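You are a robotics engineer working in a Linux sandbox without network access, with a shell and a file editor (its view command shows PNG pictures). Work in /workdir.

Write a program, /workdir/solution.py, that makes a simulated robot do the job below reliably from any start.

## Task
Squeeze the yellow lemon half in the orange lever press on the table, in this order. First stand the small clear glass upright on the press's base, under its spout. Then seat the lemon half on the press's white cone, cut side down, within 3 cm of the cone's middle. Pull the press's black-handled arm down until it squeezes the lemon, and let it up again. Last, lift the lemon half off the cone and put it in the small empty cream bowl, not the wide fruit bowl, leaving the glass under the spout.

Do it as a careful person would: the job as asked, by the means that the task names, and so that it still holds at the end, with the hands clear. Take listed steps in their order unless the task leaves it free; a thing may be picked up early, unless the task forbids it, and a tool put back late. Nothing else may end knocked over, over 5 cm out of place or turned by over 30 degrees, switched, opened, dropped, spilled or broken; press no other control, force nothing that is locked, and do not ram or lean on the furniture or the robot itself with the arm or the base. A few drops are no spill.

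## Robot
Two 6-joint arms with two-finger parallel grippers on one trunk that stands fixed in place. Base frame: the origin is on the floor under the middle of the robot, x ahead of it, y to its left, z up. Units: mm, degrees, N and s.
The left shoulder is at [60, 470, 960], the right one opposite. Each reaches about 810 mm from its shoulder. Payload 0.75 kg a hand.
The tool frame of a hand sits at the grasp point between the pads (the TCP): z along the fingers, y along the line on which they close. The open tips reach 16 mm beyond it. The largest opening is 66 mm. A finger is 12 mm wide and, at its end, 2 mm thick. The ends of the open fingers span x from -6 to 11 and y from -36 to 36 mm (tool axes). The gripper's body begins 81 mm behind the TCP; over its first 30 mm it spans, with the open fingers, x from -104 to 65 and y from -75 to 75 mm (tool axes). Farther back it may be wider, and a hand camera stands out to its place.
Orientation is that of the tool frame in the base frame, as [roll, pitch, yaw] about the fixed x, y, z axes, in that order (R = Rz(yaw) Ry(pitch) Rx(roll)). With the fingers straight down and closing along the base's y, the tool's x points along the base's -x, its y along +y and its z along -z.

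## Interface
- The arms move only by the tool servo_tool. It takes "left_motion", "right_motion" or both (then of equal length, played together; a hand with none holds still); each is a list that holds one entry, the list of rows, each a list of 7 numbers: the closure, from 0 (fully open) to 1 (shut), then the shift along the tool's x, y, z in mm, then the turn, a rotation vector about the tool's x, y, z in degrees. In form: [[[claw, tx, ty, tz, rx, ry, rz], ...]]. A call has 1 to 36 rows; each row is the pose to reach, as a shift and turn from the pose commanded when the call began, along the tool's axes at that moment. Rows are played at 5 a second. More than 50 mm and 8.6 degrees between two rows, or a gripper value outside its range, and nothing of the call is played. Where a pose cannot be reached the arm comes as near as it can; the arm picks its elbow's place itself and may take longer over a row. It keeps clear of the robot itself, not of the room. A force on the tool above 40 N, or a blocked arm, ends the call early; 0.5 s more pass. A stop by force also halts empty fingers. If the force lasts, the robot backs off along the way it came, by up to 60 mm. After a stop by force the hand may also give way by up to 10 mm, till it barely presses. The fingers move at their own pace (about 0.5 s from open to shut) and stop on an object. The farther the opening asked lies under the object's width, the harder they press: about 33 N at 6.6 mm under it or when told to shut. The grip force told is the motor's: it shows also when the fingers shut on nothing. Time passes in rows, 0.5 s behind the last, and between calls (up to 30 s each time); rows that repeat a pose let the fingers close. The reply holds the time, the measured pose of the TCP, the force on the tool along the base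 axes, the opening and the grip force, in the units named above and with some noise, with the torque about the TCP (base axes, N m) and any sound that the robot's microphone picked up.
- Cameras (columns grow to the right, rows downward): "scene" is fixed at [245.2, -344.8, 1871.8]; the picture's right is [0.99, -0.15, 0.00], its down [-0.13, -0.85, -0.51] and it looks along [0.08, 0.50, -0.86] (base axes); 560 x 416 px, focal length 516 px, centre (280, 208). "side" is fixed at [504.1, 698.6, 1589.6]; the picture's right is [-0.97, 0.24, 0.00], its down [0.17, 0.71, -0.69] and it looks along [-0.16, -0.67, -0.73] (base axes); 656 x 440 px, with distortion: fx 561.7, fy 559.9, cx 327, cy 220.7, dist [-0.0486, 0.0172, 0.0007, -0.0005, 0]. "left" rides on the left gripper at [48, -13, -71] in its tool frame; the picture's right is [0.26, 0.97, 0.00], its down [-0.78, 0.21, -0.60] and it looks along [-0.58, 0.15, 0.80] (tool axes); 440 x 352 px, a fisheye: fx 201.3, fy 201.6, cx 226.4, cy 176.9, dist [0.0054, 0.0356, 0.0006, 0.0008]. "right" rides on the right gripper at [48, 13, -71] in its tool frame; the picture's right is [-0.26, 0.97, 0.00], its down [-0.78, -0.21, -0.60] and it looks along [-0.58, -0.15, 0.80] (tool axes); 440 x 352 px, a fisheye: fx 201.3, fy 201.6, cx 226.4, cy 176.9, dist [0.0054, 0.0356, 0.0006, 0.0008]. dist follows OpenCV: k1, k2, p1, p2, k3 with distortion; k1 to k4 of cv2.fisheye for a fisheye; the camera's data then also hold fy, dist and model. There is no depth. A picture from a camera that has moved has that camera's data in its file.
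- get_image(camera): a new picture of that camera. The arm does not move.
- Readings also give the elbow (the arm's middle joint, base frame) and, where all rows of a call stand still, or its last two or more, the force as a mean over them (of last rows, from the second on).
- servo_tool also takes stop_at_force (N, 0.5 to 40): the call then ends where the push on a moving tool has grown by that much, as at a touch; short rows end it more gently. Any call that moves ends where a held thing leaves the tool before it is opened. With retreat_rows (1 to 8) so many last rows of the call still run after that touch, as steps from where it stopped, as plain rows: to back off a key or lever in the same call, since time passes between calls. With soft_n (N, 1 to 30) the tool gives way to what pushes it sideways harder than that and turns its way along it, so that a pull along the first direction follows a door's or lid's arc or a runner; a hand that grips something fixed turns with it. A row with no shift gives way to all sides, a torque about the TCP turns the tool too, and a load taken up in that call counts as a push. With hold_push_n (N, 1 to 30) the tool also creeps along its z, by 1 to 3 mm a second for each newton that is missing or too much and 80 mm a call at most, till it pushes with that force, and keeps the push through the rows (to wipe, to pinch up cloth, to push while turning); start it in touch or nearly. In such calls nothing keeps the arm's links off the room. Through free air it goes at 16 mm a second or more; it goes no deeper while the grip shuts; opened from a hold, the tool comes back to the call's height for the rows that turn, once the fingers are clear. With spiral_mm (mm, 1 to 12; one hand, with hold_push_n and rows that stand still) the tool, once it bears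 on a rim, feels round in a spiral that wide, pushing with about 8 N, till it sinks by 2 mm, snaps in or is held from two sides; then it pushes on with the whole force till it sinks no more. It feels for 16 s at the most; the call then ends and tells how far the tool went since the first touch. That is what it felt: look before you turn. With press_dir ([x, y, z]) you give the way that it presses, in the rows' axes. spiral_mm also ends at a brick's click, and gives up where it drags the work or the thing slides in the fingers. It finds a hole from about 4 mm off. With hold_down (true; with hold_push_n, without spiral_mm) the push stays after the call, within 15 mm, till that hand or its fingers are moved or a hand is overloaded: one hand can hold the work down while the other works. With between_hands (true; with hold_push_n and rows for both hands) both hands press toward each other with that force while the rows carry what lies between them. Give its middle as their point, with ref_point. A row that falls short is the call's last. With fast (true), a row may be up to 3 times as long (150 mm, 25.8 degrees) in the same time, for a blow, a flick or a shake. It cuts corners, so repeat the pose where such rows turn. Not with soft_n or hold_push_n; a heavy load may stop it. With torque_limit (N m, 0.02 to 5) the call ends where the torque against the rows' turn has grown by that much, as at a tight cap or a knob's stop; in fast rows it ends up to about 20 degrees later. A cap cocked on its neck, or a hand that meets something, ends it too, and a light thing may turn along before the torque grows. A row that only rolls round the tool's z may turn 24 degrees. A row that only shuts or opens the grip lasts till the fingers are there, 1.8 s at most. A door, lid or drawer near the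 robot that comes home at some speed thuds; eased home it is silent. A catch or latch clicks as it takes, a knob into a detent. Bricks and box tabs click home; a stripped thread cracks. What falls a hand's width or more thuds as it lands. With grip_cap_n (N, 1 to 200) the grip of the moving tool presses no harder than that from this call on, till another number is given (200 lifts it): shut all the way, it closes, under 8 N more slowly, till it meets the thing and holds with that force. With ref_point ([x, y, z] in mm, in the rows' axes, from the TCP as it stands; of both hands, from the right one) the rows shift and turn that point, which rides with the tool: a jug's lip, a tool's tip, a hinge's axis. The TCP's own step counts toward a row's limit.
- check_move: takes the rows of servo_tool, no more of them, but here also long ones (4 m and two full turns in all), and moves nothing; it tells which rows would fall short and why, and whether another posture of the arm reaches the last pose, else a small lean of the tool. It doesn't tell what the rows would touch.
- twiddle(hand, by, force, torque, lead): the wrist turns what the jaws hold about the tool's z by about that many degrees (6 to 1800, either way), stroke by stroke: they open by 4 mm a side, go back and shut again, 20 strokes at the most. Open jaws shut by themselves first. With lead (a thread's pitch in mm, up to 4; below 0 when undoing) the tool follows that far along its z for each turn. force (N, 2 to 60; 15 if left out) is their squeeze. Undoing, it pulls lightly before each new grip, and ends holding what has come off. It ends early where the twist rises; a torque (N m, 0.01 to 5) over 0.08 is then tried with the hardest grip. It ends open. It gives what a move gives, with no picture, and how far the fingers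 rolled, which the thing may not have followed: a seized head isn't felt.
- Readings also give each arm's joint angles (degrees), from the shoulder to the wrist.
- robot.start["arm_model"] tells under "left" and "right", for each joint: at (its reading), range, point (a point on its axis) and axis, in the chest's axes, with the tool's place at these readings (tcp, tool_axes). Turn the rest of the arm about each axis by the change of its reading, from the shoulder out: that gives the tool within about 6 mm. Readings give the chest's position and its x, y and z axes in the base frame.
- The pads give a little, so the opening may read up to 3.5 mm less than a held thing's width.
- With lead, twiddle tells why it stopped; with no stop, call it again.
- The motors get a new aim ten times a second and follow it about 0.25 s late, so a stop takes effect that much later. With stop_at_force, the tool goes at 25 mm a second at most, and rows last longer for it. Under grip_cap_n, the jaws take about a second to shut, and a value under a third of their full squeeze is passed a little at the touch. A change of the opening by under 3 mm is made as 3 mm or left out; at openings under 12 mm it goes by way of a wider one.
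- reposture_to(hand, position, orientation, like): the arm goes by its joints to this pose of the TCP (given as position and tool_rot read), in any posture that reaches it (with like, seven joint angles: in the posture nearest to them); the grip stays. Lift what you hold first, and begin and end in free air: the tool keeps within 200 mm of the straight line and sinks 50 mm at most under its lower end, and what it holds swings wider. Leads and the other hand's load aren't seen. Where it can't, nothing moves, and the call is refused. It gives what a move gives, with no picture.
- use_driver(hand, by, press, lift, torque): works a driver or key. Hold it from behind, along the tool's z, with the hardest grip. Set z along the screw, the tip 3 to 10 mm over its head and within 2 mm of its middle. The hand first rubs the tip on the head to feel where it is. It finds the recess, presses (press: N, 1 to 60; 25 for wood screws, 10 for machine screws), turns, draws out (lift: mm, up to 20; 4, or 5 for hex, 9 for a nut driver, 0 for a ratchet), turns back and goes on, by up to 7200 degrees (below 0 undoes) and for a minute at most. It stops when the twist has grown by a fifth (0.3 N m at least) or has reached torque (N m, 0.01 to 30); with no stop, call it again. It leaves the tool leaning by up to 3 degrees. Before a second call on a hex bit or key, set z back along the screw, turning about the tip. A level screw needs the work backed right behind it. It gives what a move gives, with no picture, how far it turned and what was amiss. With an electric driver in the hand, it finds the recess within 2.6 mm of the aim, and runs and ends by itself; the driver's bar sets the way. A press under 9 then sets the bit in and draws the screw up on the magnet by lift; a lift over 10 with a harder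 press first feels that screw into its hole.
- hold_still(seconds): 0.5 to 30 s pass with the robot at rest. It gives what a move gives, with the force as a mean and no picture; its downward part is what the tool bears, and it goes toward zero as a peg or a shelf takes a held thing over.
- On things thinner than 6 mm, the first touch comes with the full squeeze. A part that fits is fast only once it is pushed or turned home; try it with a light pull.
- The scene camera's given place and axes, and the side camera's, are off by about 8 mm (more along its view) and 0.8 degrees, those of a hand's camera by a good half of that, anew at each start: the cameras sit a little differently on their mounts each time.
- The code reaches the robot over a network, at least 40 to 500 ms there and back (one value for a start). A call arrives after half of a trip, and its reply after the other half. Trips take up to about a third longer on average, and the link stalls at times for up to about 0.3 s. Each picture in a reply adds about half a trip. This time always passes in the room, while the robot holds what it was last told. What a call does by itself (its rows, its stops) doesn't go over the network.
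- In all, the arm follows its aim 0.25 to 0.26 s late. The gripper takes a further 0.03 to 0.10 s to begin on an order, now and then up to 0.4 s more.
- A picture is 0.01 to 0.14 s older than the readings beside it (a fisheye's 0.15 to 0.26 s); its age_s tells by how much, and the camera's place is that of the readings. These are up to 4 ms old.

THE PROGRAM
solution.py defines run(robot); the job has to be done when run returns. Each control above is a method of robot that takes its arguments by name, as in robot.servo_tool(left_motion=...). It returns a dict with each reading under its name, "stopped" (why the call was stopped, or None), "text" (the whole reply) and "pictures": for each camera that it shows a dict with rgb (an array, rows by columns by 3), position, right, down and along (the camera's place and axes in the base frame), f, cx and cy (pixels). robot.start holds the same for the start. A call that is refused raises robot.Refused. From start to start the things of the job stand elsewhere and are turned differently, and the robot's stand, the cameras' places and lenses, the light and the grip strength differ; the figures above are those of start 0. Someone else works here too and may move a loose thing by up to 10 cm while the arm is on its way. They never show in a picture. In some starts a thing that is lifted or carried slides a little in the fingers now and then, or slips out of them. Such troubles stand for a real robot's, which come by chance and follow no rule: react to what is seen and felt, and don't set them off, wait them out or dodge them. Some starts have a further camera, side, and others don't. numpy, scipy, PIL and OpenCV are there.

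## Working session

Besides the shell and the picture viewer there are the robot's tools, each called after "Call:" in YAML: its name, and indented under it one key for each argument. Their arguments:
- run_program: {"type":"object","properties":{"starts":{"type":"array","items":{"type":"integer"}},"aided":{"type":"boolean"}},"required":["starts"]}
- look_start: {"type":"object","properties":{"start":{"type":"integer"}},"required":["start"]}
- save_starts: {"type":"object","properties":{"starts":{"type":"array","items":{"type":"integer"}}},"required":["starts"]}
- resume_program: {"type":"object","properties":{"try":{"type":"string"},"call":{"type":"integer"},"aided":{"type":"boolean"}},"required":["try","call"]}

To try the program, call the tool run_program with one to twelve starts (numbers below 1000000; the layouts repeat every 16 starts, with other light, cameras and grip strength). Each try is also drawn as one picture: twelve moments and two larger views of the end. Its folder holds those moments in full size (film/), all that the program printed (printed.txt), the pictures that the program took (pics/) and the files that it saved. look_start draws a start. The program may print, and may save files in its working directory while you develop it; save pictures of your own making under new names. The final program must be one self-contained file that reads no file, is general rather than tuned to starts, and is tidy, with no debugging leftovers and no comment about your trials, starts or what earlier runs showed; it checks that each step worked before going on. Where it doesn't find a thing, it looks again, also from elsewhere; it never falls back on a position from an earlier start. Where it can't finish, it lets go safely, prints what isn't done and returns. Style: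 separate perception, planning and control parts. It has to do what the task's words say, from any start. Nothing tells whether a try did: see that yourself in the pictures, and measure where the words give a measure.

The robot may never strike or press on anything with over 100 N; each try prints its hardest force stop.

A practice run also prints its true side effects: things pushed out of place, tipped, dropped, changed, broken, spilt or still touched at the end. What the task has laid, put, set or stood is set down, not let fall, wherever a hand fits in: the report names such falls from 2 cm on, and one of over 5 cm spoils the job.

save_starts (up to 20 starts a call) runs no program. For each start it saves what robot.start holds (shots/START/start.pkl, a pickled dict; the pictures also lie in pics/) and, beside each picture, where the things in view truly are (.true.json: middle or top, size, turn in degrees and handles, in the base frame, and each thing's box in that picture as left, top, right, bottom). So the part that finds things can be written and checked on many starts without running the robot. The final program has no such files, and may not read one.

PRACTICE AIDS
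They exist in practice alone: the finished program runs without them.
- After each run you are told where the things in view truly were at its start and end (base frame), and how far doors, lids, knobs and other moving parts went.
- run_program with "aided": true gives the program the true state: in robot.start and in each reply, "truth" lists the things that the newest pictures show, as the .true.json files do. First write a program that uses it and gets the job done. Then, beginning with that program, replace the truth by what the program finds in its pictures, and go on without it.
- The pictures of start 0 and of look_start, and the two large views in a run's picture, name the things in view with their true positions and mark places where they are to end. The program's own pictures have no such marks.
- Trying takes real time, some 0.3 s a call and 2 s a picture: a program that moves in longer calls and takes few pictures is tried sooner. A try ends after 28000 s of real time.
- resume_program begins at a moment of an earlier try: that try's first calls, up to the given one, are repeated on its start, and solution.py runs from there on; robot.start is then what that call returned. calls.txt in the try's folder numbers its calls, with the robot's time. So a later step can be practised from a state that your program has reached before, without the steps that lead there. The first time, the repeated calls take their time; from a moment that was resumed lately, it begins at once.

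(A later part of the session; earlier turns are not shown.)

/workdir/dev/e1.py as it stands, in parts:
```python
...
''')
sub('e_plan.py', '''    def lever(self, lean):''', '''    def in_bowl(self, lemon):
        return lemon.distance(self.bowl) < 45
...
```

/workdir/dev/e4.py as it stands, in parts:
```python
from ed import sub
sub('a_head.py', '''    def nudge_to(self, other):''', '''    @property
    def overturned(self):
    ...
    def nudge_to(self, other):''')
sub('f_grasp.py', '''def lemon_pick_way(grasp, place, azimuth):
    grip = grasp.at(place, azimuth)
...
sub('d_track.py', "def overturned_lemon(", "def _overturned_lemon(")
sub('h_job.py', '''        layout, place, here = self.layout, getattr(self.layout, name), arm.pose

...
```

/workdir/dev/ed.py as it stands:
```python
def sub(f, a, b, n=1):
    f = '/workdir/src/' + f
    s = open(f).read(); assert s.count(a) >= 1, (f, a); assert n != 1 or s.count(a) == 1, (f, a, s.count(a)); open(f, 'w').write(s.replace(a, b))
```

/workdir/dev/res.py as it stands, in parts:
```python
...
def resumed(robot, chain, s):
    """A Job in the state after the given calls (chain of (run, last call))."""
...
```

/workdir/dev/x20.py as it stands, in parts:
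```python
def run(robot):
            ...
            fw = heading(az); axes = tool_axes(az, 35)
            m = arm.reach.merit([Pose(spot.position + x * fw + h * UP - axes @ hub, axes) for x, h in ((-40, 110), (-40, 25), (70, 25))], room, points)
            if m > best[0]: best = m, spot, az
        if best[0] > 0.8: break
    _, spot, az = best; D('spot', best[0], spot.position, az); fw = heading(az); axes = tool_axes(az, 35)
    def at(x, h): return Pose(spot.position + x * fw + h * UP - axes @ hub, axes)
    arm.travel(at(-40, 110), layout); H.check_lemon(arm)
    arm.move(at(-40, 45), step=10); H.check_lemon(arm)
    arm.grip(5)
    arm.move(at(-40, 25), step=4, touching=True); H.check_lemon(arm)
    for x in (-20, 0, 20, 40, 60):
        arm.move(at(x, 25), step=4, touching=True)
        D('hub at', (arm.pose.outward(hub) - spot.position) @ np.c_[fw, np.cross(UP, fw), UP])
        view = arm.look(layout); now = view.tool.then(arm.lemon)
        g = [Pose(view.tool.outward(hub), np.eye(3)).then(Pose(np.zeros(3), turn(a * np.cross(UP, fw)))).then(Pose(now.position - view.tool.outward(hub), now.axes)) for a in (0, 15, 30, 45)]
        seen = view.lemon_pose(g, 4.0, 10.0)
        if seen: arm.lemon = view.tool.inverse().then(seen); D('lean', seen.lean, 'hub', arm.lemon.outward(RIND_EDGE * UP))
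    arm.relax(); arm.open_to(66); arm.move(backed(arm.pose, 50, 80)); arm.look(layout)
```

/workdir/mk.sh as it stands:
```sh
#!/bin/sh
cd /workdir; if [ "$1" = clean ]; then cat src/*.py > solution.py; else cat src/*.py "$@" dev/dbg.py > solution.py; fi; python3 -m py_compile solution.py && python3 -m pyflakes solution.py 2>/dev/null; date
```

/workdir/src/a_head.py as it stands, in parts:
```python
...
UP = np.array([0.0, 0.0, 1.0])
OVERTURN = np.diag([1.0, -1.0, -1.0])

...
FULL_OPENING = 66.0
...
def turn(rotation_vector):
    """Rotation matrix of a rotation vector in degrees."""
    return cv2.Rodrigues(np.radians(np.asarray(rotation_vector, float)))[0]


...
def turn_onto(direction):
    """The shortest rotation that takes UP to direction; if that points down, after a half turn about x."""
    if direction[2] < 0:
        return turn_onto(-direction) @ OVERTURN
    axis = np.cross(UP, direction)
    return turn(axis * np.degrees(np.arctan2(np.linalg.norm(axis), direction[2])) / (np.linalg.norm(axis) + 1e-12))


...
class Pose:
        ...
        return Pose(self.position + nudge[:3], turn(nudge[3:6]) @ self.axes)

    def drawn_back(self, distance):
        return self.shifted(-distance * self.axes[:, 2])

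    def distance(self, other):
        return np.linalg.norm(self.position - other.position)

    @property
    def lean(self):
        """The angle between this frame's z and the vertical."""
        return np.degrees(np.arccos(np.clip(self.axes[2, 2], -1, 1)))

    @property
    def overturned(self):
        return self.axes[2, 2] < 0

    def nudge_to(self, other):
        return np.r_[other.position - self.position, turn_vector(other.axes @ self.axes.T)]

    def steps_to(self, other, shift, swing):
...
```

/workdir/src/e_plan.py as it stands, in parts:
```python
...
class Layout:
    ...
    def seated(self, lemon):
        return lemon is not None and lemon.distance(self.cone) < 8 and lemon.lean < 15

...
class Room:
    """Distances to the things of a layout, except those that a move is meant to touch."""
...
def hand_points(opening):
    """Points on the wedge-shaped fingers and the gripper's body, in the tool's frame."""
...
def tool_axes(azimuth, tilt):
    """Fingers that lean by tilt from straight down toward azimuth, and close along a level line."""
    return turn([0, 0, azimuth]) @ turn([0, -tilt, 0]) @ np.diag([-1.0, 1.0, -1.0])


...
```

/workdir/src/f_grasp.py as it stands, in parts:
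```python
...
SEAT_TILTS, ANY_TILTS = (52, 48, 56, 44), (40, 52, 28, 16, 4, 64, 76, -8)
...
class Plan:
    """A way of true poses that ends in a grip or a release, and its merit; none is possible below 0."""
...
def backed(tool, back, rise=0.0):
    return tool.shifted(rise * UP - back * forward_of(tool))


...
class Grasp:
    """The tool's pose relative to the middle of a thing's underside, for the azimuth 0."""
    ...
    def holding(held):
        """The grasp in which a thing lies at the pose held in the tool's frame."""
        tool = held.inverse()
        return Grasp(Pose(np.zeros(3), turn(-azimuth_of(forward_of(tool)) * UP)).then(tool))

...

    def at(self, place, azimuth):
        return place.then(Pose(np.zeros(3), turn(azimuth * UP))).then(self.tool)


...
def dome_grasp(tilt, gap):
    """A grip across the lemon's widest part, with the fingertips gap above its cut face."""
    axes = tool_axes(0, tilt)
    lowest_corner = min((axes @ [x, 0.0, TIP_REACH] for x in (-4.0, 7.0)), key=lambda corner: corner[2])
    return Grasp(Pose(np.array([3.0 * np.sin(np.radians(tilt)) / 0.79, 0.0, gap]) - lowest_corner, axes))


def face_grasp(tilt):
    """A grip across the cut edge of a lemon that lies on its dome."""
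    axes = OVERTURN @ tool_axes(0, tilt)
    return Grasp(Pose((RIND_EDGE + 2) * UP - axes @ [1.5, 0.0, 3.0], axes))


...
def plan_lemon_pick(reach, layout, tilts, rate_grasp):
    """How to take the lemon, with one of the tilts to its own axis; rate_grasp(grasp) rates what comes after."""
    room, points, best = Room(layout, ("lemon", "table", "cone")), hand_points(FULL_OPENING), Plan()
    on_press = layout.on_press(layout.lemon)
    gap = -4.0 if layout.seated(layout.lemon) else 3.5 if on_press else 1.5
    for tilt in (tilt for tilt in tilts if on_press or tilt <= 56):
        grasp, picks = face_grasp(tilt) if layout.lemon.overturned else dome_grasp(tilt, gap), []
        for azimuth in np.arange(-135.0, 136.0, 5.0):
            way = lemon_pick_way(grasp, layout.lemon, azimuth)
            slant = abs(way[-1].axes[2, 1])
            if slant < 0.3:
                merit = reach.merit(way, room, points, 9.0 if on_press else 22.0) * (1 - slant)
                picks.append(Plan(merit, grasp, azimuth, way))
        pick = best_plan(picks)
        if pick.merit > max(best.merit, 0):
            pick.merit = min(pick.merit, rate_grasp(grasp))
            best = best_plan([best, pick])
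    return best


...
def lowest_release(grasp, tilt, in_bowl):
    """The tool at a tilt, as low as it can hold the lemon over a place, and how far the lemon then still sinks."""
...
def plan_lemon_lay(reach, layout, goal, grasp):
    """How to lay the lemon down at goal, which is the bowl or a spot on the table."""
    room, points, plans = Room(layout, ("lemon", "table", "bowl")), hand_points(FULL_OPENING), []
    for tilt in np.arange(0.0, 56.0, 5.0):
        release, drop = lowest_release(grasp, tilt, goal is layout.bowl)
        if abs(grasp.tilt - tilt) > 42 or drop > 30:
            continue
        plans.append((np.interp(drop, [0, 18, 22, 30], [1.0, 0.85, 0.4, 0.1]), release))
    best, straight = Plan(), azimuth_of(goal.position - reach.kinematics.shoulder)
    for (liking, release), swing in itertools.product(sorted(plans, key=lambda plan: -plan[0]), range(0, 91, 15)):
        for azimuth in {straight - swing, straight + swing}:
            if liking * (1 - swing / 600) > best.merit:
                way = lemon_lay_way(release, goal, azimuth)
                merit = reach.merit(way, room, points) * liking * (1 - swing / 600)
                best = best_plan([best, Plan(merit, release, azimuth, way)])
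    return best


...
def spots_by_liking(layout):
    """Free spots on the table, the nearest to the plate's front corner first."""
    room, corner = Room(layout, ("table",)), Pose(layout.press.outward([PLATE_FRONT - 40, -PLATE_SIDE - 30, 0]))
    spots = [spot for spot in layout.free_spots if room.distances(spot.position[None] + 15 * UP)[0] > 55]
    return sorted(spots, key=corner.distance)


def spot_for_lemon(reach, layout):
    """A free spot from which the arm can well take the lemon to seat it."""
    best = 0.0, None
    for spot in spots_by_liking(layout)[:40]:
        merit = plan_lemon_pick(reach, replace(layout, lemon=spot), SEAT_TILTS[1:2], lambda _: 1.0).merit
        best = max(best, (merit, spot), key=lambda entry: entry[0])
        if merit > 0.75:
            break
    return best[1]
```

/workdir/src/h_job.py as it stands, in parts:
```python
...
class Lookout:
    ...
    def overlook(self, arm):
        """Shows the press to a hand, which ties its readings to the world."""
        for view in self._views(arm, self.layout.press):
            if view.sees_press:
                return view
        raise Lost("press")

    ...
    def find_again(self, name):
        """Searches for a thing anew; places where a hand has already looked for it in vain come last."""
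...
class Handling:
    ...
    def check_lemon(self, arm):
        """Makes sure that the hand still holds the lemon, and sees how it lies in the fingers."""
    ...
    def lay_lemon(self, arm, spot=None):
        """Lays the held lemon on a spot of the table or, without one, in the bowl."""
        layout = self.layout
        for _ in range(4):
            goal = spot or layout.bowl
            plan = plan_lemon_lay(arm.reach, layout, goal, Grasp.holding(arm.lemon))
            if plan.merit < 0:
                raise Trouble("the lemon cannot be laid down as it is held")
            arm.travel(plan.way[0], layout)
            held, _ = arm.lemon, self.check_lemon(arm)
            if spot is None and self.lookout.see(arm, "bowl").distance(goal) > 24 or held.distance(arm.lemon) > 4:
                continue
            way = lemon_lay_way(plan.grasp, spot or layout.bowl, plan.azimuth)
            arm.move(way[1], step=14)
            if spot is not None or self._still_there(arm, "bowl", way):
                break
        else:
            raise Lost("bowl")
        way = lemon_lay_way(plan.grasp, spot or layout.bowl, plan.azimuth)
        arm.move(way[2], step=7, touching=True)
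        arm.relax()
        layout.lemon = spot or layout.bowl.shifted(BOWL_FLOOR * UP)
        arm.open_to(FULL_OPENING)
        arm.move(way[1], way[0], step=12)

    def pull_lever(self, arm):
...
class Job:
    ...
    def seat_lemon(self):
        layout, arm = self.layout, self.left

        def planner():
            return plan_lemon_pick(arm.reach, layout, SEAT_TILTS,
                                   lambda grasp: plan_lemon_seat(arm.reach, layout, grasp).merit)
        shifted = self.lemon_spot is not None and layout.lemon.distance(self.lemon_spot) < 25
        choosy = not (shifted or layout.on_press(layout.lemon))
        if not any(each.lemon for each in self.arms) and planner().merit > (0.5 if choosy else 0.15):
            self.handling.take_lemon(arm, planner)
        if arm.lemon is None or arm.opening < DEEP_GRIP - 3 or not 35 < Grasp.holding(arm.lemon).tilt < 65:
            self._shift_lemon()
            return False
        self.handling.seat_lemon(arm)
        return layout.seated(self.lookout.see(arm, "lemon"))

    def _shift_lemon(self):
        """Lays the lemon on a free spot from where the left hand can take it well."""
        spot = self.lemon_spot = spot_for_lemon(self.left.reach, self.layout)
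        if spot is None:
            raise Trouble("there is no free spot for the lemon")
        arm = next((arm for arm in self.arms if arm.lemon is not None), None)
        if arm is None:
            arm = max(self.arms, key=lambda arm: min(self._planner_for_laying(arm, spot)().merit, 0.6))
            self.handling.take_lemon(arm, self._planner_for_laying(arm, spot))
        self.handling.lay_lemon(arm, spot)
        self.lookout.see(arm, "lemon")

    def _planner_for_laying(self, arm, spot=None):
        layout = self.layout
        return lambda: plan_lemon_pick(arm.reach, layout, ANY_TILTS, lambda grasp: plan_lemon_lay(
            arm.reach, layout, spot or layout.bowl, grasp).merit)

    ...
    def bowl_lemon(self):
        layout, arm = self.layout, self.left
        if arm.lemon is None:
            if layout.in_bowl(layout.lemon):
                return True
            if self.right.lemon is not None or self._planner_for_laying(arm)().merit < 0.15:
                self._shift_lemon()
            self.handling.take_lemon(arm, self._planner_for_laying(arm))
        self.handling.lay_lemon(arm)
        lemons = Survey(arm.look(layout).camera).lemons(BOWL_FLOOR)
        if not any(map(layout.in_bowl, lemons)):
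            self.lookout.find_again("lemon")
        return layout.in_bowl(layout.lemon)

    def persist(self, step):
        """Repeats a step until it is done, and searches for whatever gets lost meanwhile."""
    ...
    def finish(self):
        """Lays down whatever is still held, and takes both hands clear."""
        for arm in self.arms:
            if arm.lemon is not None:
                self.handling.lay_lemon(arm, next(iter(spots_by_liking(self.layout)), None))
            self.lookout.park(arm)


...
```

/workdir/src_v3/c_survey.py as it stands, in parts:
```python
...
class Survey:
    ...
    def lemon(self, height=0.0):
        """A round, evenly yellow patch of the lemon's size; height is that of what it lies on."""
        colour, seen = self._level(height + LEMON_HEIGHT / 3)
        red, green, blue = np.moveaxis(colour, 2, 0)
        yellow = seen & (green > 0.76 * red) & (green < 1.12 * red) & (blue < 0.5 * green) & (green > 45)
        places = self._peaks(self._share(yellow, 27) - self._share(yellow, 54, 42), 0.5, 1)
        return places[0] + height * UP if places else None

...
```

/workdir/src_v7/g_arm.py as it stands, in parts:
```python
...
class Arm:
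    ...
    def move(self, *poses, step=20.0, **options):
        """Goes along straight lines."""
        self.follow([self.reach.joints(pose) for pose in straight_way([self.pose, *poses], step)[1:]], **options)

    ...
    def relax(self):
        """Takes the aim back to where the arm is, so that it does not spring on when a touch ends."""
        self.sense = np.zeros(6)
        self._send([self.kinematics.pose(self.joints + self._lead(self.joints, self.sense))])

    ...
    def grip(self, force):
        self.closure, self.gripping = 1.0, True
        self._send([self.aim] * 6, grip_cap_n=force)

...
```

```bash
cd /workdir; cut -c1-220 runs/021_start3/dbg.txt | sed -n '/take_lemon.grip/,$p'
```

```text
  #18 t=300.0 l take_lemon.grip r6 p=[425.4, 452.7, 781.5] F=[-0.2, -1.0, 5.6] w=58.1 gf=17.5  
  #19 t=302.1 l take_lemon.move r6 p=[428.1, 453.9, 812.2] F=[-2.2, 0.1, -10.3] w=58.0 gf=17.2  
  #20 view press=False 0/0 new=[0. 0. 0. 0. 0. 0.] tool=[414.3 462.8 811.4]
     lemon_pose x1 76/100 held [-2.1  0.6 -0.7] lean f/l [-11.1  -4.3] vs cone f/l/u [ 343.2  102.5 -146.7] | true [430.0, 458.0, 793.0] tilt 168 err [-3.4 -0.9  2. ]
hub [-0.8  0.6  1.8]
spot 0.8083496028465109 [365.9  -2.  745. ] -10.0
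  #21 t=308.7 l run.travel r24 p=[311.3, 61.8, 998.3] F=[-4.4, 14.8, -4.4] w=58.0 gf=16.9  
  #22 t=311.6 l run.travel r10 p=[322.4, -7.1, 855.5] F=[-5.4, 14.3, 2.7] w=58.0 gf=17.2  
  #23 view press=True 33/35 new=[ 1.2 -0.8  1.2  0.2 -0.4  0.1] tool=[328.3   6.7 853. ]
     lemon_pose x1 77/101 held [-2.2  1.1 -0.4] lean f/l [7.7 0.8] vs cone f/l/u [-193.9 -158.4 -104.9] | true [339.0, 5.0, 835.0] tilt 173 err [-1.  -0.7  1.7]
  #24 t=315.2 l run.move r8 p=[318.6, -6.4, 791.5] F=[0.9, -3.9, 4.9] w=58.0 gf=17.6  
  #25 view press=True 22/22 new=[ 0.1  0.5 -0.7 -0.2 -0.1 -0.1] tool=[325.9   8.5 788.5]
     lemon_pose x1 79/101 held [-2.1  1.1 -0.5] lean f/l [7.2 0.3] vs cone f/l/u [-195.7 -158.4 -169.4] | true [337.0, 6.0, 771.0] tilt 173 err [-1.6 -0.   1.2]
  #26 t=318.5 l run.grip r6 p=[318.8, -5.4, 789.7] F=[1.4, -4.4, 2.9] w=59.2 gf=5.9  
  #27 t=320.6 l run.move r6 p=[319.9, -12.7, 778.2] F=[-4.0, 13.7, 8.8] w=58.3 gf=3.4  
  #28 view press=True 21/21 new=[ 0.3  0.2  0.2 -0.1 -0.1 -0.1] tool=[327.4   1.9 775.8]
     lemon_pose x1 60/102 None | true [337.0, 1.0, 763.0] tilt 170
     lemon_pose x1 60/102 None | true [337.0, 1.0, 763.0] tilt 170
  #29 t=324.2 l run.move r6 p=[342.7, -15.0, 777.3] F=[-3.9, 12.0, 6.9] w=57.8 gf=4.2  
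hub at [-14.2   0.2  29.2]
  #30 view press=True 20/20 new=[ 0.2 -0.2  0.  -0.1 -0.1 -0. ] tool=[349.9   0.2 774.8]
     lemon_pose x4 44/49 held [-5.4  0.7 -5.3] lean f/l [-18.1   5.3] vs cone f/l/u [-176.7 -161.4 -176.6] | true [354.0, 0.0, 763.0] tilt 163 err [-2.4  0.1  2.2]
lean 161.1157920710061 hub [-3.1  1.  -3.6]
  #31 t=327.2 l run.move r5 p=[361.3, -18.0, 777.3] F=[-7.3, 17.0, 5.1] w=57.8 gf=4.0  
hub at [ 4.3  0.6 28.8]
  #32 view press=True 17/19 new=[ 0.5  0.1  0.1 -0.1 -0.1 -0. ] tool=[368.7  -2.8 774.5]
     lemon_pose x4 44/49 held [-5.4  0.5 -6.1] lean f/l [-21.1   6.3] vs cone f/l/u [-158.9 -161.1 -176. ] | true [370.0, -3.0, 763.0] tilt 156 err [-1.1  0.2  2.9]
lean 157.8470934815178 hub [-3.   0.8 -4.6]
  #33 t=330.5 l run.move r5 p=[379.3, -21.8, 777.5] F=[-8.9, 18.6, 5.2] w=57.8 gf=4.1  
hub at [22.7  0.3 28.8]
  #34 view press=True 19/19 new=[ 0.2  0.2  0.2  0.  -0.1  0. ] tool=[386.8  -5.8 774.5]
     lemon_pose x4 48/49 held [-5.4  0.5 -5.8] lean f/l [-22.6   6.9] vs cone f/l/u [-140.6 -160.9 -176.1] | true [387.0, -6.0, 763.0] tilt 155 err [-0.2  0.1  2.9]
lean 156.23348902302368 hub [-3.   0.8 -4.3]
  #35 t=334.0 l run.move r6 p=[401.6, -26.9, 778.0] F=[-9.6, 18.4, 5.5] w=57.8 gf=4.6  
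hub at [45.2 -0.4 29. ]
  #36 view press=False 14/16 new=[0. 0. 0. 0. 0. 0.] tool=[408.1 -10.7 774.5]
     lemon_pose x4 45/49 held [-5.4  0.5 -5.9] lean f/l [-23.2   6.4] vs cone f/l/u [-119.6 -161.4 -176. ] | true [409.0, -11.0, 764.0] tilt 154 err [-1.2 -0.1  2. ]
lean 155.85738444975325 hub [-3.   0.8 -4.4]
  #37 t=337.2 l run.move r5 p=[421.1, -29.9, 778.4] F=[-9.8, 19.9, 5.8] w=57.8 gf=4.4  
hub at [64.4  0.2 29. ]
  #38 view press=False 9/10 new=[0. 0. 0. 0. 0. 0.] tool=[427.1 -13.3 774.6]
     lemon_pose x4 47/49 held [-5.5  0.5 -5.8] lean f/l [-23.7   6.8] vs cone f/l/u [ -99.8 -161.1 -175.9] | true [427.0, -14.0, 764.0] tilt 154 err [-0.2  0.1  2.2]
lean 155.1890775674975 hub [-3.   0.8 -4.4]
  #39 t=339.7 l run.relax r1 p=[422.6, -29.9, 779.3] F=[1.5, -3.3, -2.9] w=57.8 gf=3.8  
  #40 t=341.4 l run.open_to r3 p=[422.7, -30.9, 779.6] F=[2.4, -4.7, -2.5] w=66.1 gf=0.1  
  #41 t=343.5 l run.move r6 p=[375.1, -21.6, 860.3] F=[9.4, -18.5, -7.1] w=66.1 gf=0.1  
  #42 view press=True 37/40 new=[-0.5  1.2 -3.1  0.7  0.1 -0.2] tool=[380.8  -4.7 853.6]
```

```bash
cd /workdir/dev; python3 - <<'EOF'
s=open('x20.py').read()
s=s.replace('''    for x in (-20, 0, 20, 40, 60):
        arm.move(at(x, 25), step=4, touching=True)''','''    for x, h in ((-25, 22), (-10, 19), (5, 16), (20, 13), (35, 10), (50, 8), (65, 6)):
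        arm.move(at(x, h), step=4, touching=True)''').replace("arm.move(at(-40, 25), step=4, touching=True); H.check_lemon(arm)","arm.move(at(-40, 29), step=4, touching=True); H.check_lemon(arm)").replace("arm.grip(5)","arm.grip(4)").replace("for a in (0, 15, 30, 45)","for a in (0, 15, 30, 45, 60)")
open('x20.py','w').write(s)
EOF
cd ..; ./mk.sh dev/res.py dev/x20.py
```

```text
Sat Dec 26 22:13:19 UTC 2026
```

Call:
resume_program:
  try: "013_start3"
  call: 107
  aided: true

```text
start 3: the program crashed; ended at 333 s after 34 calls; force stops 0; side effects: baby spoon was pushed out of place; lemon half is still touched; picture: runs/022_start3/film.png
truly, at the start (base frame, mm): juice glass middle [430.0, 1.0, 790.0], turned 94.0 degrees; juice spout stand top [440.0, 128.0, 760.0], turned -92.0 degrees; lemon half middle [291.0, 23.0, 763.0], turned 55.0 degrees; citrus press middle [518.0, 126.0, 858.0], turned -92.0 degrees; citrus press arm middle [595.0, 123.0, 1098.0], turned to -0.0 degrees (shut 0.0, open 78.0); dessert bowl middle [376.0, 316.0, 771.0], turned -19.0 degrees; carrot baby food jar lid middle [380.0, 560.0, 808.0], turned -90.0 degrees; carrot baby food jar middle [380.0, 560.0, 778.0], turned -90.0 degrees; toddler spoon middle [380.0, 450.0, 748.0], turned 102.0 degrees
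truly, at the end (base frame, mm): juice glass middle [430.0, 132.0, 806.0], turned 105.0 degrees; juice spout stand top [440.0, 128.0, 760.0], turned -92.0 degrees; lemon half middle [510.0, 549.0, 763.0], turned -43.0 degrees; citrus press middle [518.0, 126.0, 858.0], turned -92.0 degrees; citrus press arm middle [595.0, 123.0, 1098.0], turned to -0.0 degrees (shut 0.0, open 78.0); dessert bowl middle [376.0, 316.0, 771.0], turned -19.0 degrees; carrot baby food jar middle [380.0, 560.0, 778.0], turned -90.0 degrees; carrot baby food jar lid middle [380.0, 560.0, 808.0], turned -90.0 degrees; toddler spoon middle [381.0, 429.0, 748.0], turned 71.0 degrees; apple middle [676.0, 400.0, 784.0], turned 90.0 degrees; fruit bowl middle [680.0, 400.0, 773.0], turned 90.0 degrees; apple middle [796.0, 619.0, 777.0], turned 90.0 degrees; citrus press cord middle [670.0, 140.0, 758.0]; citrus press plug middle [740.0, 180.0, 759.0], turned -91.0 degrees; reamer cone middle [557.0, 124.0, 914.0], slid to -0.0 (shut 0.0, open 4.0)
truly, parts that move: citrus press arm turns from 0 (shut) to 78 (open) degrees: -0 at the start, -0 to -0 on the way, -0 at the end; reamer cone slides from 0 (shut) to 4 (open) mm: -0 at the start, -0 to -0 on the way, -0 at the end
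cpu 12 calls 34
Traceback (most recent call last):
  File "solution.py", line 2193, in run
    try: _run(Spy(robot))
         ~~~~^^^^^^^^^^^^
  File "solution.py", line 2083, in run
    arm.move(at(x, h), step=4, touching=True)
    ~~~~~~~~^^^^^^^^^^^^^^^^^^^^^^^^^^^^^^^^^
  File "solution.py", line 1406, in move
    self.follow([self.reach.joints(pose) for pose in straight_way([self.pose, *poses], step)[1:]], **options)
    ~~~~~~~~~~~^^^^^^^^^^^^^^^^^^^^^^^^^^^^^^^^^^^^^^^^^^^^^^^^^^^^^^^^^^^^^^^^^^^^^^^^^^^^^^^^^^^^^^^^^^^^^^
  File "solution.py", line 1400, in follow
    self._send(aims + aims[-1:], **options)
    ~~~~~~~~~~^^^^^^^^^^^^^^^^^^^^^^^^^^^^^
  File "solution.py", line 1392, in _send
    raise Trouble(f"the {self.side} arm was stopped: {reply['stopped']}")
<run_path>.Trouble: the left arm was stopped: stopped in row 6 (left hand): the held thing left the tool; the commanded pose is now the measured one
```

```bash
cd /workdir; cut -c1-200 runs/022_start3/dbg.txt | sed -n '/run.grip/,$p' | grep -v "view press"
```

```text
  #27 t=320.1 l run.grip r6 p=[510.2, 563.3, 783.9] F=[1.6, 0.3, 3.4] w=58.9 gf=5.6  
  #28 t=322.0 l run.move r5 p=[514.1, 567.5, 774.1] F=[-0.7, -0.1, 7.6] w=58.7 gf=4.6  
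     lemon_pose x1 73/101 held [-2.5  1.  -3.7] lean f/l [12.7 -1.5] vs cone f/l/u [-393.6 -189.8 -177.3] | true [514.0, 558.0, 763.0] tilt 168 err [1.9 0.6 1.5]
  #30 t=325.2 l run.move r7 p=[509.2, 551.3, 768.6] F=[16.9, 7.5, -1.6] w=58.0 gf=3.3  
hub at [-26.4   3.6  27.7]
     lemon_pose x5 28/48 None | true [512.0, 550.0, 763.0] tilt 164
  #32 t=328.5 l run.move r6 p=[501.8, 536.9, 763.4] F=[17.7, 7.5, -5.0] w=56.7 gf=3.3  
hub at [-10.8   1.6  22.3]
     lemon_pose x5 24/48 None | true [506.0, 542.0, 765.0] tilt 139
  #34 t=332.6 l run.move r6 p=[497.3, 523.9, 759.1] F=[4.4, 0.8, 1.4] w=49.0 gf=5.0 STOP stopped in row 6 (left hand): the held thing left the tool; the commanded pose is now the measured one EXTRA st
Traceback (most recent call last):
  File "solution.py", line 2193, in run
    try: _run(Spy(robot))
         ~~~~^^^^^^^^^^^^
  File "solution.py", line 2083, in run
    arm.move(at(x, h), step=4, touching=True)
    ~~~~~~~~^^^^^^^^^^^^^^^^^^^^^^^^^^^^^^^^^
  File "solution.py", line 1406, in move
    self.follow([self.reach.joints(pose) for pose in straight_way([self.pose, *poses], step)[1:]], **options)
    ~~~~~~~~~~~^^^^^^^^^^^^^^^^^^^^^^^^^^^^^^^^^^^^^^^^^^^^^^^^^^^^^^^^^^^^^^^^^^^^^^^^^^^^^^^^^^^^^^^^^^^^^^
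  File "solution.py", line 1400, in follow
    self._send(aims + aims[-1:], **options)
    ~~~~~~~~~~^^^^^^^^^^^^^^^^^^^^^^^^^^^^^
  File "solution.py", line 1392, in _send
    raise Trouble(f"the {self.side} arm was stopped: {reply['stopped']}")
<run_path>.Trouble: the left arm was stopped: stopped in row 6 (left hand): the held thing left the tool; the commanded pose is now the measured one
```

```bash
cd /workdir/dev; cat > e5.py <<'EOF'
from ed import sub
sub('a_head.py', "OVERTURN = np.diag([1.0, -1.0, -1.0])", "OVERTURN = np.diag([-1.0, 1.0, -1.0])")
sub('a_head.py', "after a half turn about x", "after a half turn about y")
sub('e_plan.py', "@ turn([0, -tilt, 0]) @ np.diag([-1.0, 1.0, -1.0])", "@ turn([0, -tilt, 0]) @ OVERTURN")
sub('f_grasp.py', "    axes = OVERTURN @ tool_axes(0, tilt)\n", "    axes = tool_axes(0, tilt - 180)\n")
sub('f_grasp.py', '''    def at(self, place, azimuth):''', '''    @property
    def from_below(self):
        return abs(self.tilt) > 90

    def at(self, place, azimuth):''')
sub('f_grasp.py', '''    room, points, best = Room(layout, ("lemon", "table", "cone")), hand_points(FULL_OPENING), Plan()
    on_press = layout.on_press(layout.lemon)
    gap = -4.0 if layout.seated(layout.lemon) else 3.5 if on_press else 1.5
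    for tilt in (tilt for tilt in tilts if on_press or tilt <= 56):
        grasp, picks = face_grasp(tilt) if layout.lemon.overturned else dome_grasp(tilt, gap), []
''', '''    on_press, overturned = layout.on_press(layout.lemon), layout.lemon.overturned
    room = Room(layout, ("lemon", "cone") if overturned else ("lemon", "cone", "table"))
    points, best = hand_points(FULL_OPENING), Plan()
    gap = -4.0 if layout.seated(layout.lemon) else 3.5 if on_press else 1.5
    for tilt in (tilt for tilt in tilts if on_press or overturned or tilt <= 56):
        grasp, picks = face_grasp(tilt) if overturned else dome_grasp(tilt, gap), []
''')
sub('f_grasp.py', '''reach.merit(way, room, points, 9.0 if on_press else 22.0)''', '''reach.merit(way, room, points, 9.0 if on_press or overturned else 22.0)''')
sub('f_grasp.py', '''    """How to lay the lemon down at goal, which is the bowl or a spot on the table."""
    room, points, plans = Room(layout, ("lemon", "table", "bowl")), hand_points(FULL_OPENING), []
    for tilt in np.arange(0.0, 56.0, 5.0):
        release, drop = lowest_release(grasp, tilt, goal is layout.bowl)
        if abs(grasp.tilt - tilt) > 42 or drop > 30:
            continue
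        plans.append((np.interp(drop, [0, 18, 22, 30], [1.0, 0.85, 0.4, 0.1]), release))
''', '''    """How to lay the lemon down at goal, which is the bowl or a spot on the table.

    An overturned lemon is swung as far upright as the hand can go, which stands it on its edge.
    """
    room = Room(layout, ("lemon", "table", "bowl") if goal is layout.bowl else ("lemon", "table"))
    points, plans = hand_points(FULL_OPENING), []
    for tilt in (-42.0, -34.0, -20.0, 0.0) if grasp.from_below else np.arange(0.0, 56.0, 5.0):
        (release, drop), lean = lowest_release(grasp, tilt, goal is layout.bowl), abs(grasp.tilt - tilt)
        if grasp.from_below:
            plans.append((np.interp(lean, [60, 90, 110, 180], [1.0, 0.7, 0.3, 0.2]), release))
        elif lean <= 42 and drop <= 30:
            plans.append((np.interp(drop, [0, 18, 22, 30], [1.0, 0.85, 0.4, 0.1]), release))
''')
sub('f_grasp.py', '''    """A free spot from which the arm can well take the lemon to seat it."""
    best = 0.0, None
    for spot in spots_by_liking(layout)[:40]:
        merit = plan_lemon_pick(reach, replace(layout, lemon=spot), SEAT_TILTS[1:2], lambda _: 1.0).merit
''', '''    """A free spot from which the arm can well take the lemon to seat it, and if need be first turn it over."""
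    best = 0.0, None
    for spot in spots_by_liking(layout)[:40]:
        merit = plan_lemon_pick(reach, replace(layout, lemon=spot), SEAT_TILTS[1:2], lambda _: 1.0).merit
        if layout.lemon.overturned and merit > best[0]:
            merit = min(merit, plan_lemon_lay(reach, layout, spot, face_grasp(76)).merit)
''')
sub('h_job.py', '''        arm.move(way[2], step=7, touching=True)
        arm.relax()
''', '''        arm.move(way[2], step=7, touching=True)
        if Grasp.holding(arm.lemon).from_below:
            arm.grip(4)         # loosely held and dragged on its edge, it tips onto its cut face
            arm.move(backed(way[2], 0, -4), backed(way[2], -26, -13), step=3, touching=True)
        arm.relax()
''')
sub('h_job.py', '''        if not any(each.lemon for each in self.arms) and planner().merit > (0.5 if choosy else 0.15):
''', '''        if self._lemon_lies_upright() and planner().merit > (0.5 if choosy else 0.15):
''')
sub('h_job.py', '''    def _shift_lemon(self):
        """Lays the lemon on a free spot from where the left hand can take it well."""''', '''    def _lemon_lies_upright(self):
        return not (any(arm.lemon for arm in self.arms) or self.layout.lemon.overturned)

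    def _shift_lemon(self):
        """Lays the lemon, cut side down, on a free spot from where the left hand can take it well."""''')
sub('h_job.py', '''            if self.right.lemon is not None or self._planner_for_laying(arm)().merit < 0.15:
                self._shift_lemon()
''', '''            if not self._lemon_lies_upright() or self._planner_for_laying(arm)().merit < 0.15:
                self._shift_lemon()
                return False
''')
EOF
PYTHONPATH=. python3 e5.py; cat > x21.py <<'EOF'
def run(robot):
    job = resumed(robot, [('013_start3', 107)], 3); arm, layout, H = job.left, job.layout, job.handling
    job.lookout.overlook(arm); layout.bowl = None; job.lookout.confirmed.clear()
    job.lookout.find_again('bowl'); job.lookout.find_again('lemon')
    job.persist(job.bowl_lemon); job.finish()
EOF
cd ..; ./mk.sh dev/res.py dev/x21.py
```

```text
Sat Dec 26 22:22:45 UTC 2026
```

Call:
resume_program:
  try: "013_start3"
  call: 107
  aided: true

```text
start 3: the program ran to its end; ended at 538 s after 103 calls; force stops 0; side effects: baby spoon was pushed out of place; picture: runs/023_start3/film.png
truly, at the start (base frame, mm): juice glass middle [430.0, 1.0, 790.0], turned 94.0 degrees; juice spout stand top [440.0, 128.0, 760.0], turned -92.0 degrees; lemon half middle [291.0, 23.0, 763.0], turned 55.0 degrees; citrus press middle [518.0, 126.0, 858.0], turned -92.0 degrees; citrus press arm middle [595.0, 123.0, 1098.0], turned to -0.0 degrees (shut 0.0, open 78.0); dessert bowl middle [376.0, 316.0, 771.0], turned -19.0 degrees; carrot baby food jar lid middle [380.0, 560.0, 808.0], turned -90.0 degrees; carrot baby food jar middle [380.0, 560.0, 778.0], turned -90.0 degrees; toddler spoon middle [380.0, 450.0, 748.0],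 turned 102.0 degrees
truly, at the end (base frame, mm): juice glass middle [430.0, 132.0, 806.0], turned 105.0 degrees; juice spout stand top [440.0, 128.0, 760.0], turned -92.0 degrees; lemon half middle [375.0, 316.0, 770.0], turned 26.0 degrees; citrus press middle [518.0, 126.0, 858.0], turned -92.0 degrees; citrus press arm middle [595.0, 123.0, 1098.0], turned to -0.0 degrees (shut 0.0, open 78.0); dessert bowl middle [376.0, 316.0, 771.0], turned -19.0 degrees; carrot baby food jar lid middle [380.0, 560.0, 808.0], turned -90.0 degrees; carrot baby food jar middle [380.0, 560.0, 778.0], turned -90.0 degrees; toddler spoon middle [381.0, 429.0, 748.0], turned 71.0 degrees
truly, parts that move: citrus press arm turns from 0 (shut) to 78 (open) degrees: -0 at the start, -0 to -0 on the way, -0 at the end; reamer cone slides from 0 (shut) to 4 (open) mm: -0 at the start, -0 to -0 on the way, -0 at the end; right table drawer slides from 0 (shut) to 260 (open) mm: 0 at the start, 0 to 0 on the way, 0 at the end
bowl_lemon: the lemon lies otherwise than planned
cpu 52 calls 103
```

```bash
cd /workdir; cut -c1-200 runs/023_start3/dbg.txt | sed -n '/STEP bowl_lemon/,$p' | grep -v "view press" | uniq | head -90
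```

```text
STEP bowl_lemon
PLAN plan_lemon_pick 0.89 tilt 28 y 0 az -100
  #9 t=283.5 l _come_near.travel r20 p=[440.7, 528.6, 848.5] F=[3.1, 0.4, 5.7] w=65.9 gf=0.0  
  #10 t=284.5 l _come_near.travel r1 p=[440.5, 528.3, 847.8] F=[2.5, 0.5, 4.9] w=65.9 gf=0.1  
     lemon_pose x1 108/115 held [-23.2  -3.7  89.6] lean f/l [9.9 6.7] vs cone f/l/u [-304.5 -190.6 -177.2] | true [429.0, 457.0, 763.0] tilt 168 err [-1.3  1.6  1.5]
PRINT bowl_lemon: the lemon lies otherwise than planned
STEP bowl_lemon
STEP _shift_lemon
PLAN plan_lemon_pick 0.61 tilt 48 y 0 az -40
PLAN plan_lemon_lay 0.68 tilt -34 y 0 az -133
PLAN plan_lemon_pick 0.60 tilt 48 y 0 az -80
PLAN plan_lemon_pick 0.58 tilt 48 y 0 az -80
PLAN plan_lemon_pick 0.68 tilt 48 y 0 az -40
PLAN plan_lemon_lay 0.60 tilt -20 y 0 az -149
PLAN plan_lemon_pick 0.50 tilt 48 y 0 az -80
PLAN plan_lemon_pick 0.77 tilt 48 y 0 az -80
PLAN plan_lemon_lay 0.52 tilt -20 y 0 az -121
PLAN plan_lemon_pick 0.99 tilt 48 y 0 az 0
PLAN plan_lemon_lay 0.61 tilt -20 y 0 az -147
PLAN plan_lemon_pick 0.66 tilt 48 y 0 az -40
PLAN plan_lemon_lay 0.41 tilt -20 y 0 az -150
PLAN plan_lemon_pick 0.63 tilt 48 y 0 az 60
PLAN plan_lemon_lay 0.83 tilt -34 y 0 az -101
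PLAN plan_lemon_pick 0.90 tilt 48 y 0 az 5
PLAN plan_lemon_lay 0.49 tilt -20 y 0 az -145
PLAN plan_lemon_pick 0.75 tilt 48 y 0 az -80
PLAN plan_lemon_lay 0.39 tilt 0 y 0 az -63
PLAN plan_lemon_pick 1.00 tilt 48 y 0 az -25
PLAN plan_lemon_lay 0.22 tilt -20 y 0 az -148
PLAN plan_lemon_pick 0.89 tilt 48 y 0 az -25
PLAN plan_lemon_lay -0.36 tilt 0 y 0 az 34
PLAN plan_lemon_pick 0.58 tilt 48 y 0 az -10
PLAN plan_lemon_pick 0.87 tilt 48 y 0 az 65
PLAN plan_lemon_lay 0.91 tilt -42 y 0 az -99
PLAN plan_lemon_pick 0.56 tilt -128 y 0 az -115
PLAN plan_lemon_pick -1.00
PLAN plan_lemon_pick 0.56 tilt -128 y 0 az -115
  #12 t=297.1 l _come_near.travel r16 p=[441.3, 465.6, 863.9] F=[-16.1, -0.4, 0.4] w=65.9 gf=0.1  
  #13 t=302.4 l _come_near.travel r22 p=[455.1, 411.4, 903.4] F=[-16.4, 5.8, -0.7] w=65.9 gf=0.1  
  #14 t=305.8 l _come_near.travel r13 p=[461.7, 393.0, 850.6] F=[4.4, -2.5, 5.0] w=65.9 gf=0.0  
     lemon_pose x1 109/117 held [ -7.8   6.7 100.1] lean f/l [-11.8  -0.5] vs cone f/l/u [ 354.7  -16.4 -178. ] | true [429.0, 457.0, 763.0] tilt 168 err [-0.9 -2.7  0.7]
  #16 t=308.9 l _come_near.move r7 p=[442.0, 417.6, 786.5] F=[3.3, -3.5, 5.1] w=65.9 gf=0.1  
     lemon_pose x1 43/53 held [-26.   -1.4  32.7] lean f/l [-17.9  -0.9] vs cone f/l/u [ 354.3  -20.7 -178.2] | true [429.0, 457.0, 763.0] tilt 168 err [-1.3 -3.5  0.7]
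  #18 t=311.9 l take_lemon.move r7 p=[425.7, 451.3, 772.0] F=[14.5, -5.4, -7.5] w=65.9 gf=0.0  
  #19 t=314.4 l take_lemon.grip r6 p=[426.0, 451.9, 772.1] F=[8.6, -2.4, -1.8] w=52.4 gf=18.4  
  #20 t=316.2 l take_lemon.open_to r3 p=[425.9, 452.0, 772.2] F=[8.1, -3.7, -6.8] w=66.1 gf=0.1  
  #21 t=317.9 l take_lemon.nod r4 p=[422.1, 453.1, 765.6] F=[-3.7, 0.6, 2.9] w=66.1 gf=0.1  
  #22 t=320.3 l take_lemon.grip r6 p=[421.7, 453.4, 765.2] F=[4.7, -2.3, 4.4] w=50.9 gf=18.5  
  #23 t=322.4 l take_lemon.move r6 p=[418.6, 456.0, 791.3] F=[12.4, -3.9, -9.2] w=50.9 gf=17.7  
     lemon_pose x1 23/39 None | true [423.0, 457.0, 788.0] tilt 170
PLAN plan_lemon_lay 0.63 tilt -42 y 5 az -114
  #25 t=329.2 l lay_lemon.travel r24 p=[380.9, 308.7, 878.6] F=[8.1, -7.3, -7.4] w=50.9 gf=18.2  
  #26 t=334.3 l lay_lemon.travel r21 p=[284.2, 195.2, 891.9] F=[6.8, -14.8, -6.2] w=50.9 gf=18.0  
  #27 t=336.1 l lay_lemon.travel r5 p=[260.0, 179.4, 894.5] F=[3.7, -7.3, -6.0] w=50.9 gf=17.8  
     lemon_pose x1 39/40 held [ -6.5   0.9 -12. ] lean f/l [-81.5  -8. ] vs cone f/l/u [  64.8 -292.4  -44.9] | true [267.0, 198.0, 901.0] tilt 93 err [-0.8 -3.6  0.1]
PLAN plan_lemon_lay 0.56 tilt -42 y 1 az -99
  #29 t=338.8 l lay_lemon.travel r3 p=[241.4, 165.5, 892.5] F=[-4.5, 16.1, 0.3] w=50.9 gf=18.3  
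     lemon_pose x1 38/39 held [ -6.4   1.1 -12. ] lean f/l [-81.6  -8. ] vs cone f/l/u [  46.5 -311.7  -46.3] | true [247.0, 183.0, 900.0] tilt 93 err [-0.1 -2.3 -0.2]
  #31 t=342.8 l lay_lemon.move r10 p=[322.9, 103.3, 833.8] F=[-9.0, 19.6, 1.6] w=50.9 gf=17.9  
  #32 t=345.9 l lay_lemon.move r11 p=[322.8, 104.5, 771.5] F=[-7.6, 18.1, 5.3] w=50.9 gf=17.8  
  #33 t=348.1 l lay_lemon.grip r6 p=[322.9, 104.0, 771.2] F=[-6.9, 15.0, 5.9] w=52.4 gf=5.5  
  #34 t=351.7 l lay_lemon.move r14 p=[320.6, 80.3, 763.1] F=[-6.7, 19.7, 10.5] w=52.4 gf=5.0  
  #35 t=352.8 l lay_lemon.relax r1 p=[321.3, 80.1, 763.3] F=[2.0, -8.1, -2.3] w=52.4 gf=5.4  
  #36 t=354.3 l lay_lemon.open_to r3 p=[322.0, 80.6, 763.6] F=[2.9, -8.3, -2.3] w=66.1 gf=0.1  
  #37 t=358.8 l lay_lemon.move r18 p=[241.3, 165.4, 891.4] F=[6.0, -15.4, -5.4] w=66.1 gf=0.1  
     lemon_pose x1 63/70 held [-88.8  93.7  71.5] lean f/l [ 8.2 10.1] vs cone f/l/u [  62.5 -214.4 -175.9] | true [333.0, 128.0, 763.0] tilt 168 err [1.3 0.1 2.8]
END _shift_lemon None press [549.9 130.4 745. ] glass [432.9 132.4 760.5] lemon [324.8 134.5 783.4] bowl [367.9 319.  745. ]
END bowl_lemon False press [549.9 130.4 745. ] glass [432.9 132.4 760.5] lemon [324.8 134.5 783.4] bowl [367.9 319.  745. ]
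STEP bowl_lemon
STEP _shift_lemon
PLAN plan_lemon_pick 0.60 tilt 48 y 0 az -40
PLAN plan_lemon_lay 0.67 tilt -34 y 0 az -133
PLAN plan_lemon_pick 0.58 tilt 48 y 0 az -80
PLAN plan_lemon_pick 0.66 tilt 48 y 0 az -40
PLAN plan_lemon_lay 0.59 tilt -20 y 0 az -149
PLAN plan_lemon_pick 0.77 tilt 48 y 0 az -80
PLAN plan_lemon_lay 0.50 tilt -20 y 0 az -121
PLAN plan_lemon_pick 0.98 tilt 48 y 0 az 0
PLAN plan_lemon_lay 0.61 tilt -20 y 0 az -147
PLAN plan_lemon_pick 0.64 tilt 48 y 0 az -40
PLAN plan_lemon_lay 0.40 tilt -20 y 0 az -150
PLAN plan_lemon_pick 0.90 tilt 48 y 0 az 5
PLAN plan_lemon_lay 0.47 tilt -20 y 0 az -145
PLAN plan_lemon_pick 0.75 tilt 48 y 0 az -80
PLAN plan_lemon_lay 0.38 tilt 0 y 0 az -63
PLAN plan_lemon_pick 1.00 tilt 48 y 0 az -25
PLAN plan_lemon_lay 0.19 tilt -20 y 0 az -148
PLAN plan_lemon_pick 0.89 tilt 48 y 0 az -25
PLAN plan_lemon_lay -0.36 tilt 0 y 0 az 34
PLAN plan_lemon_pick 0.58 tilt 48 y 0 az -10
```

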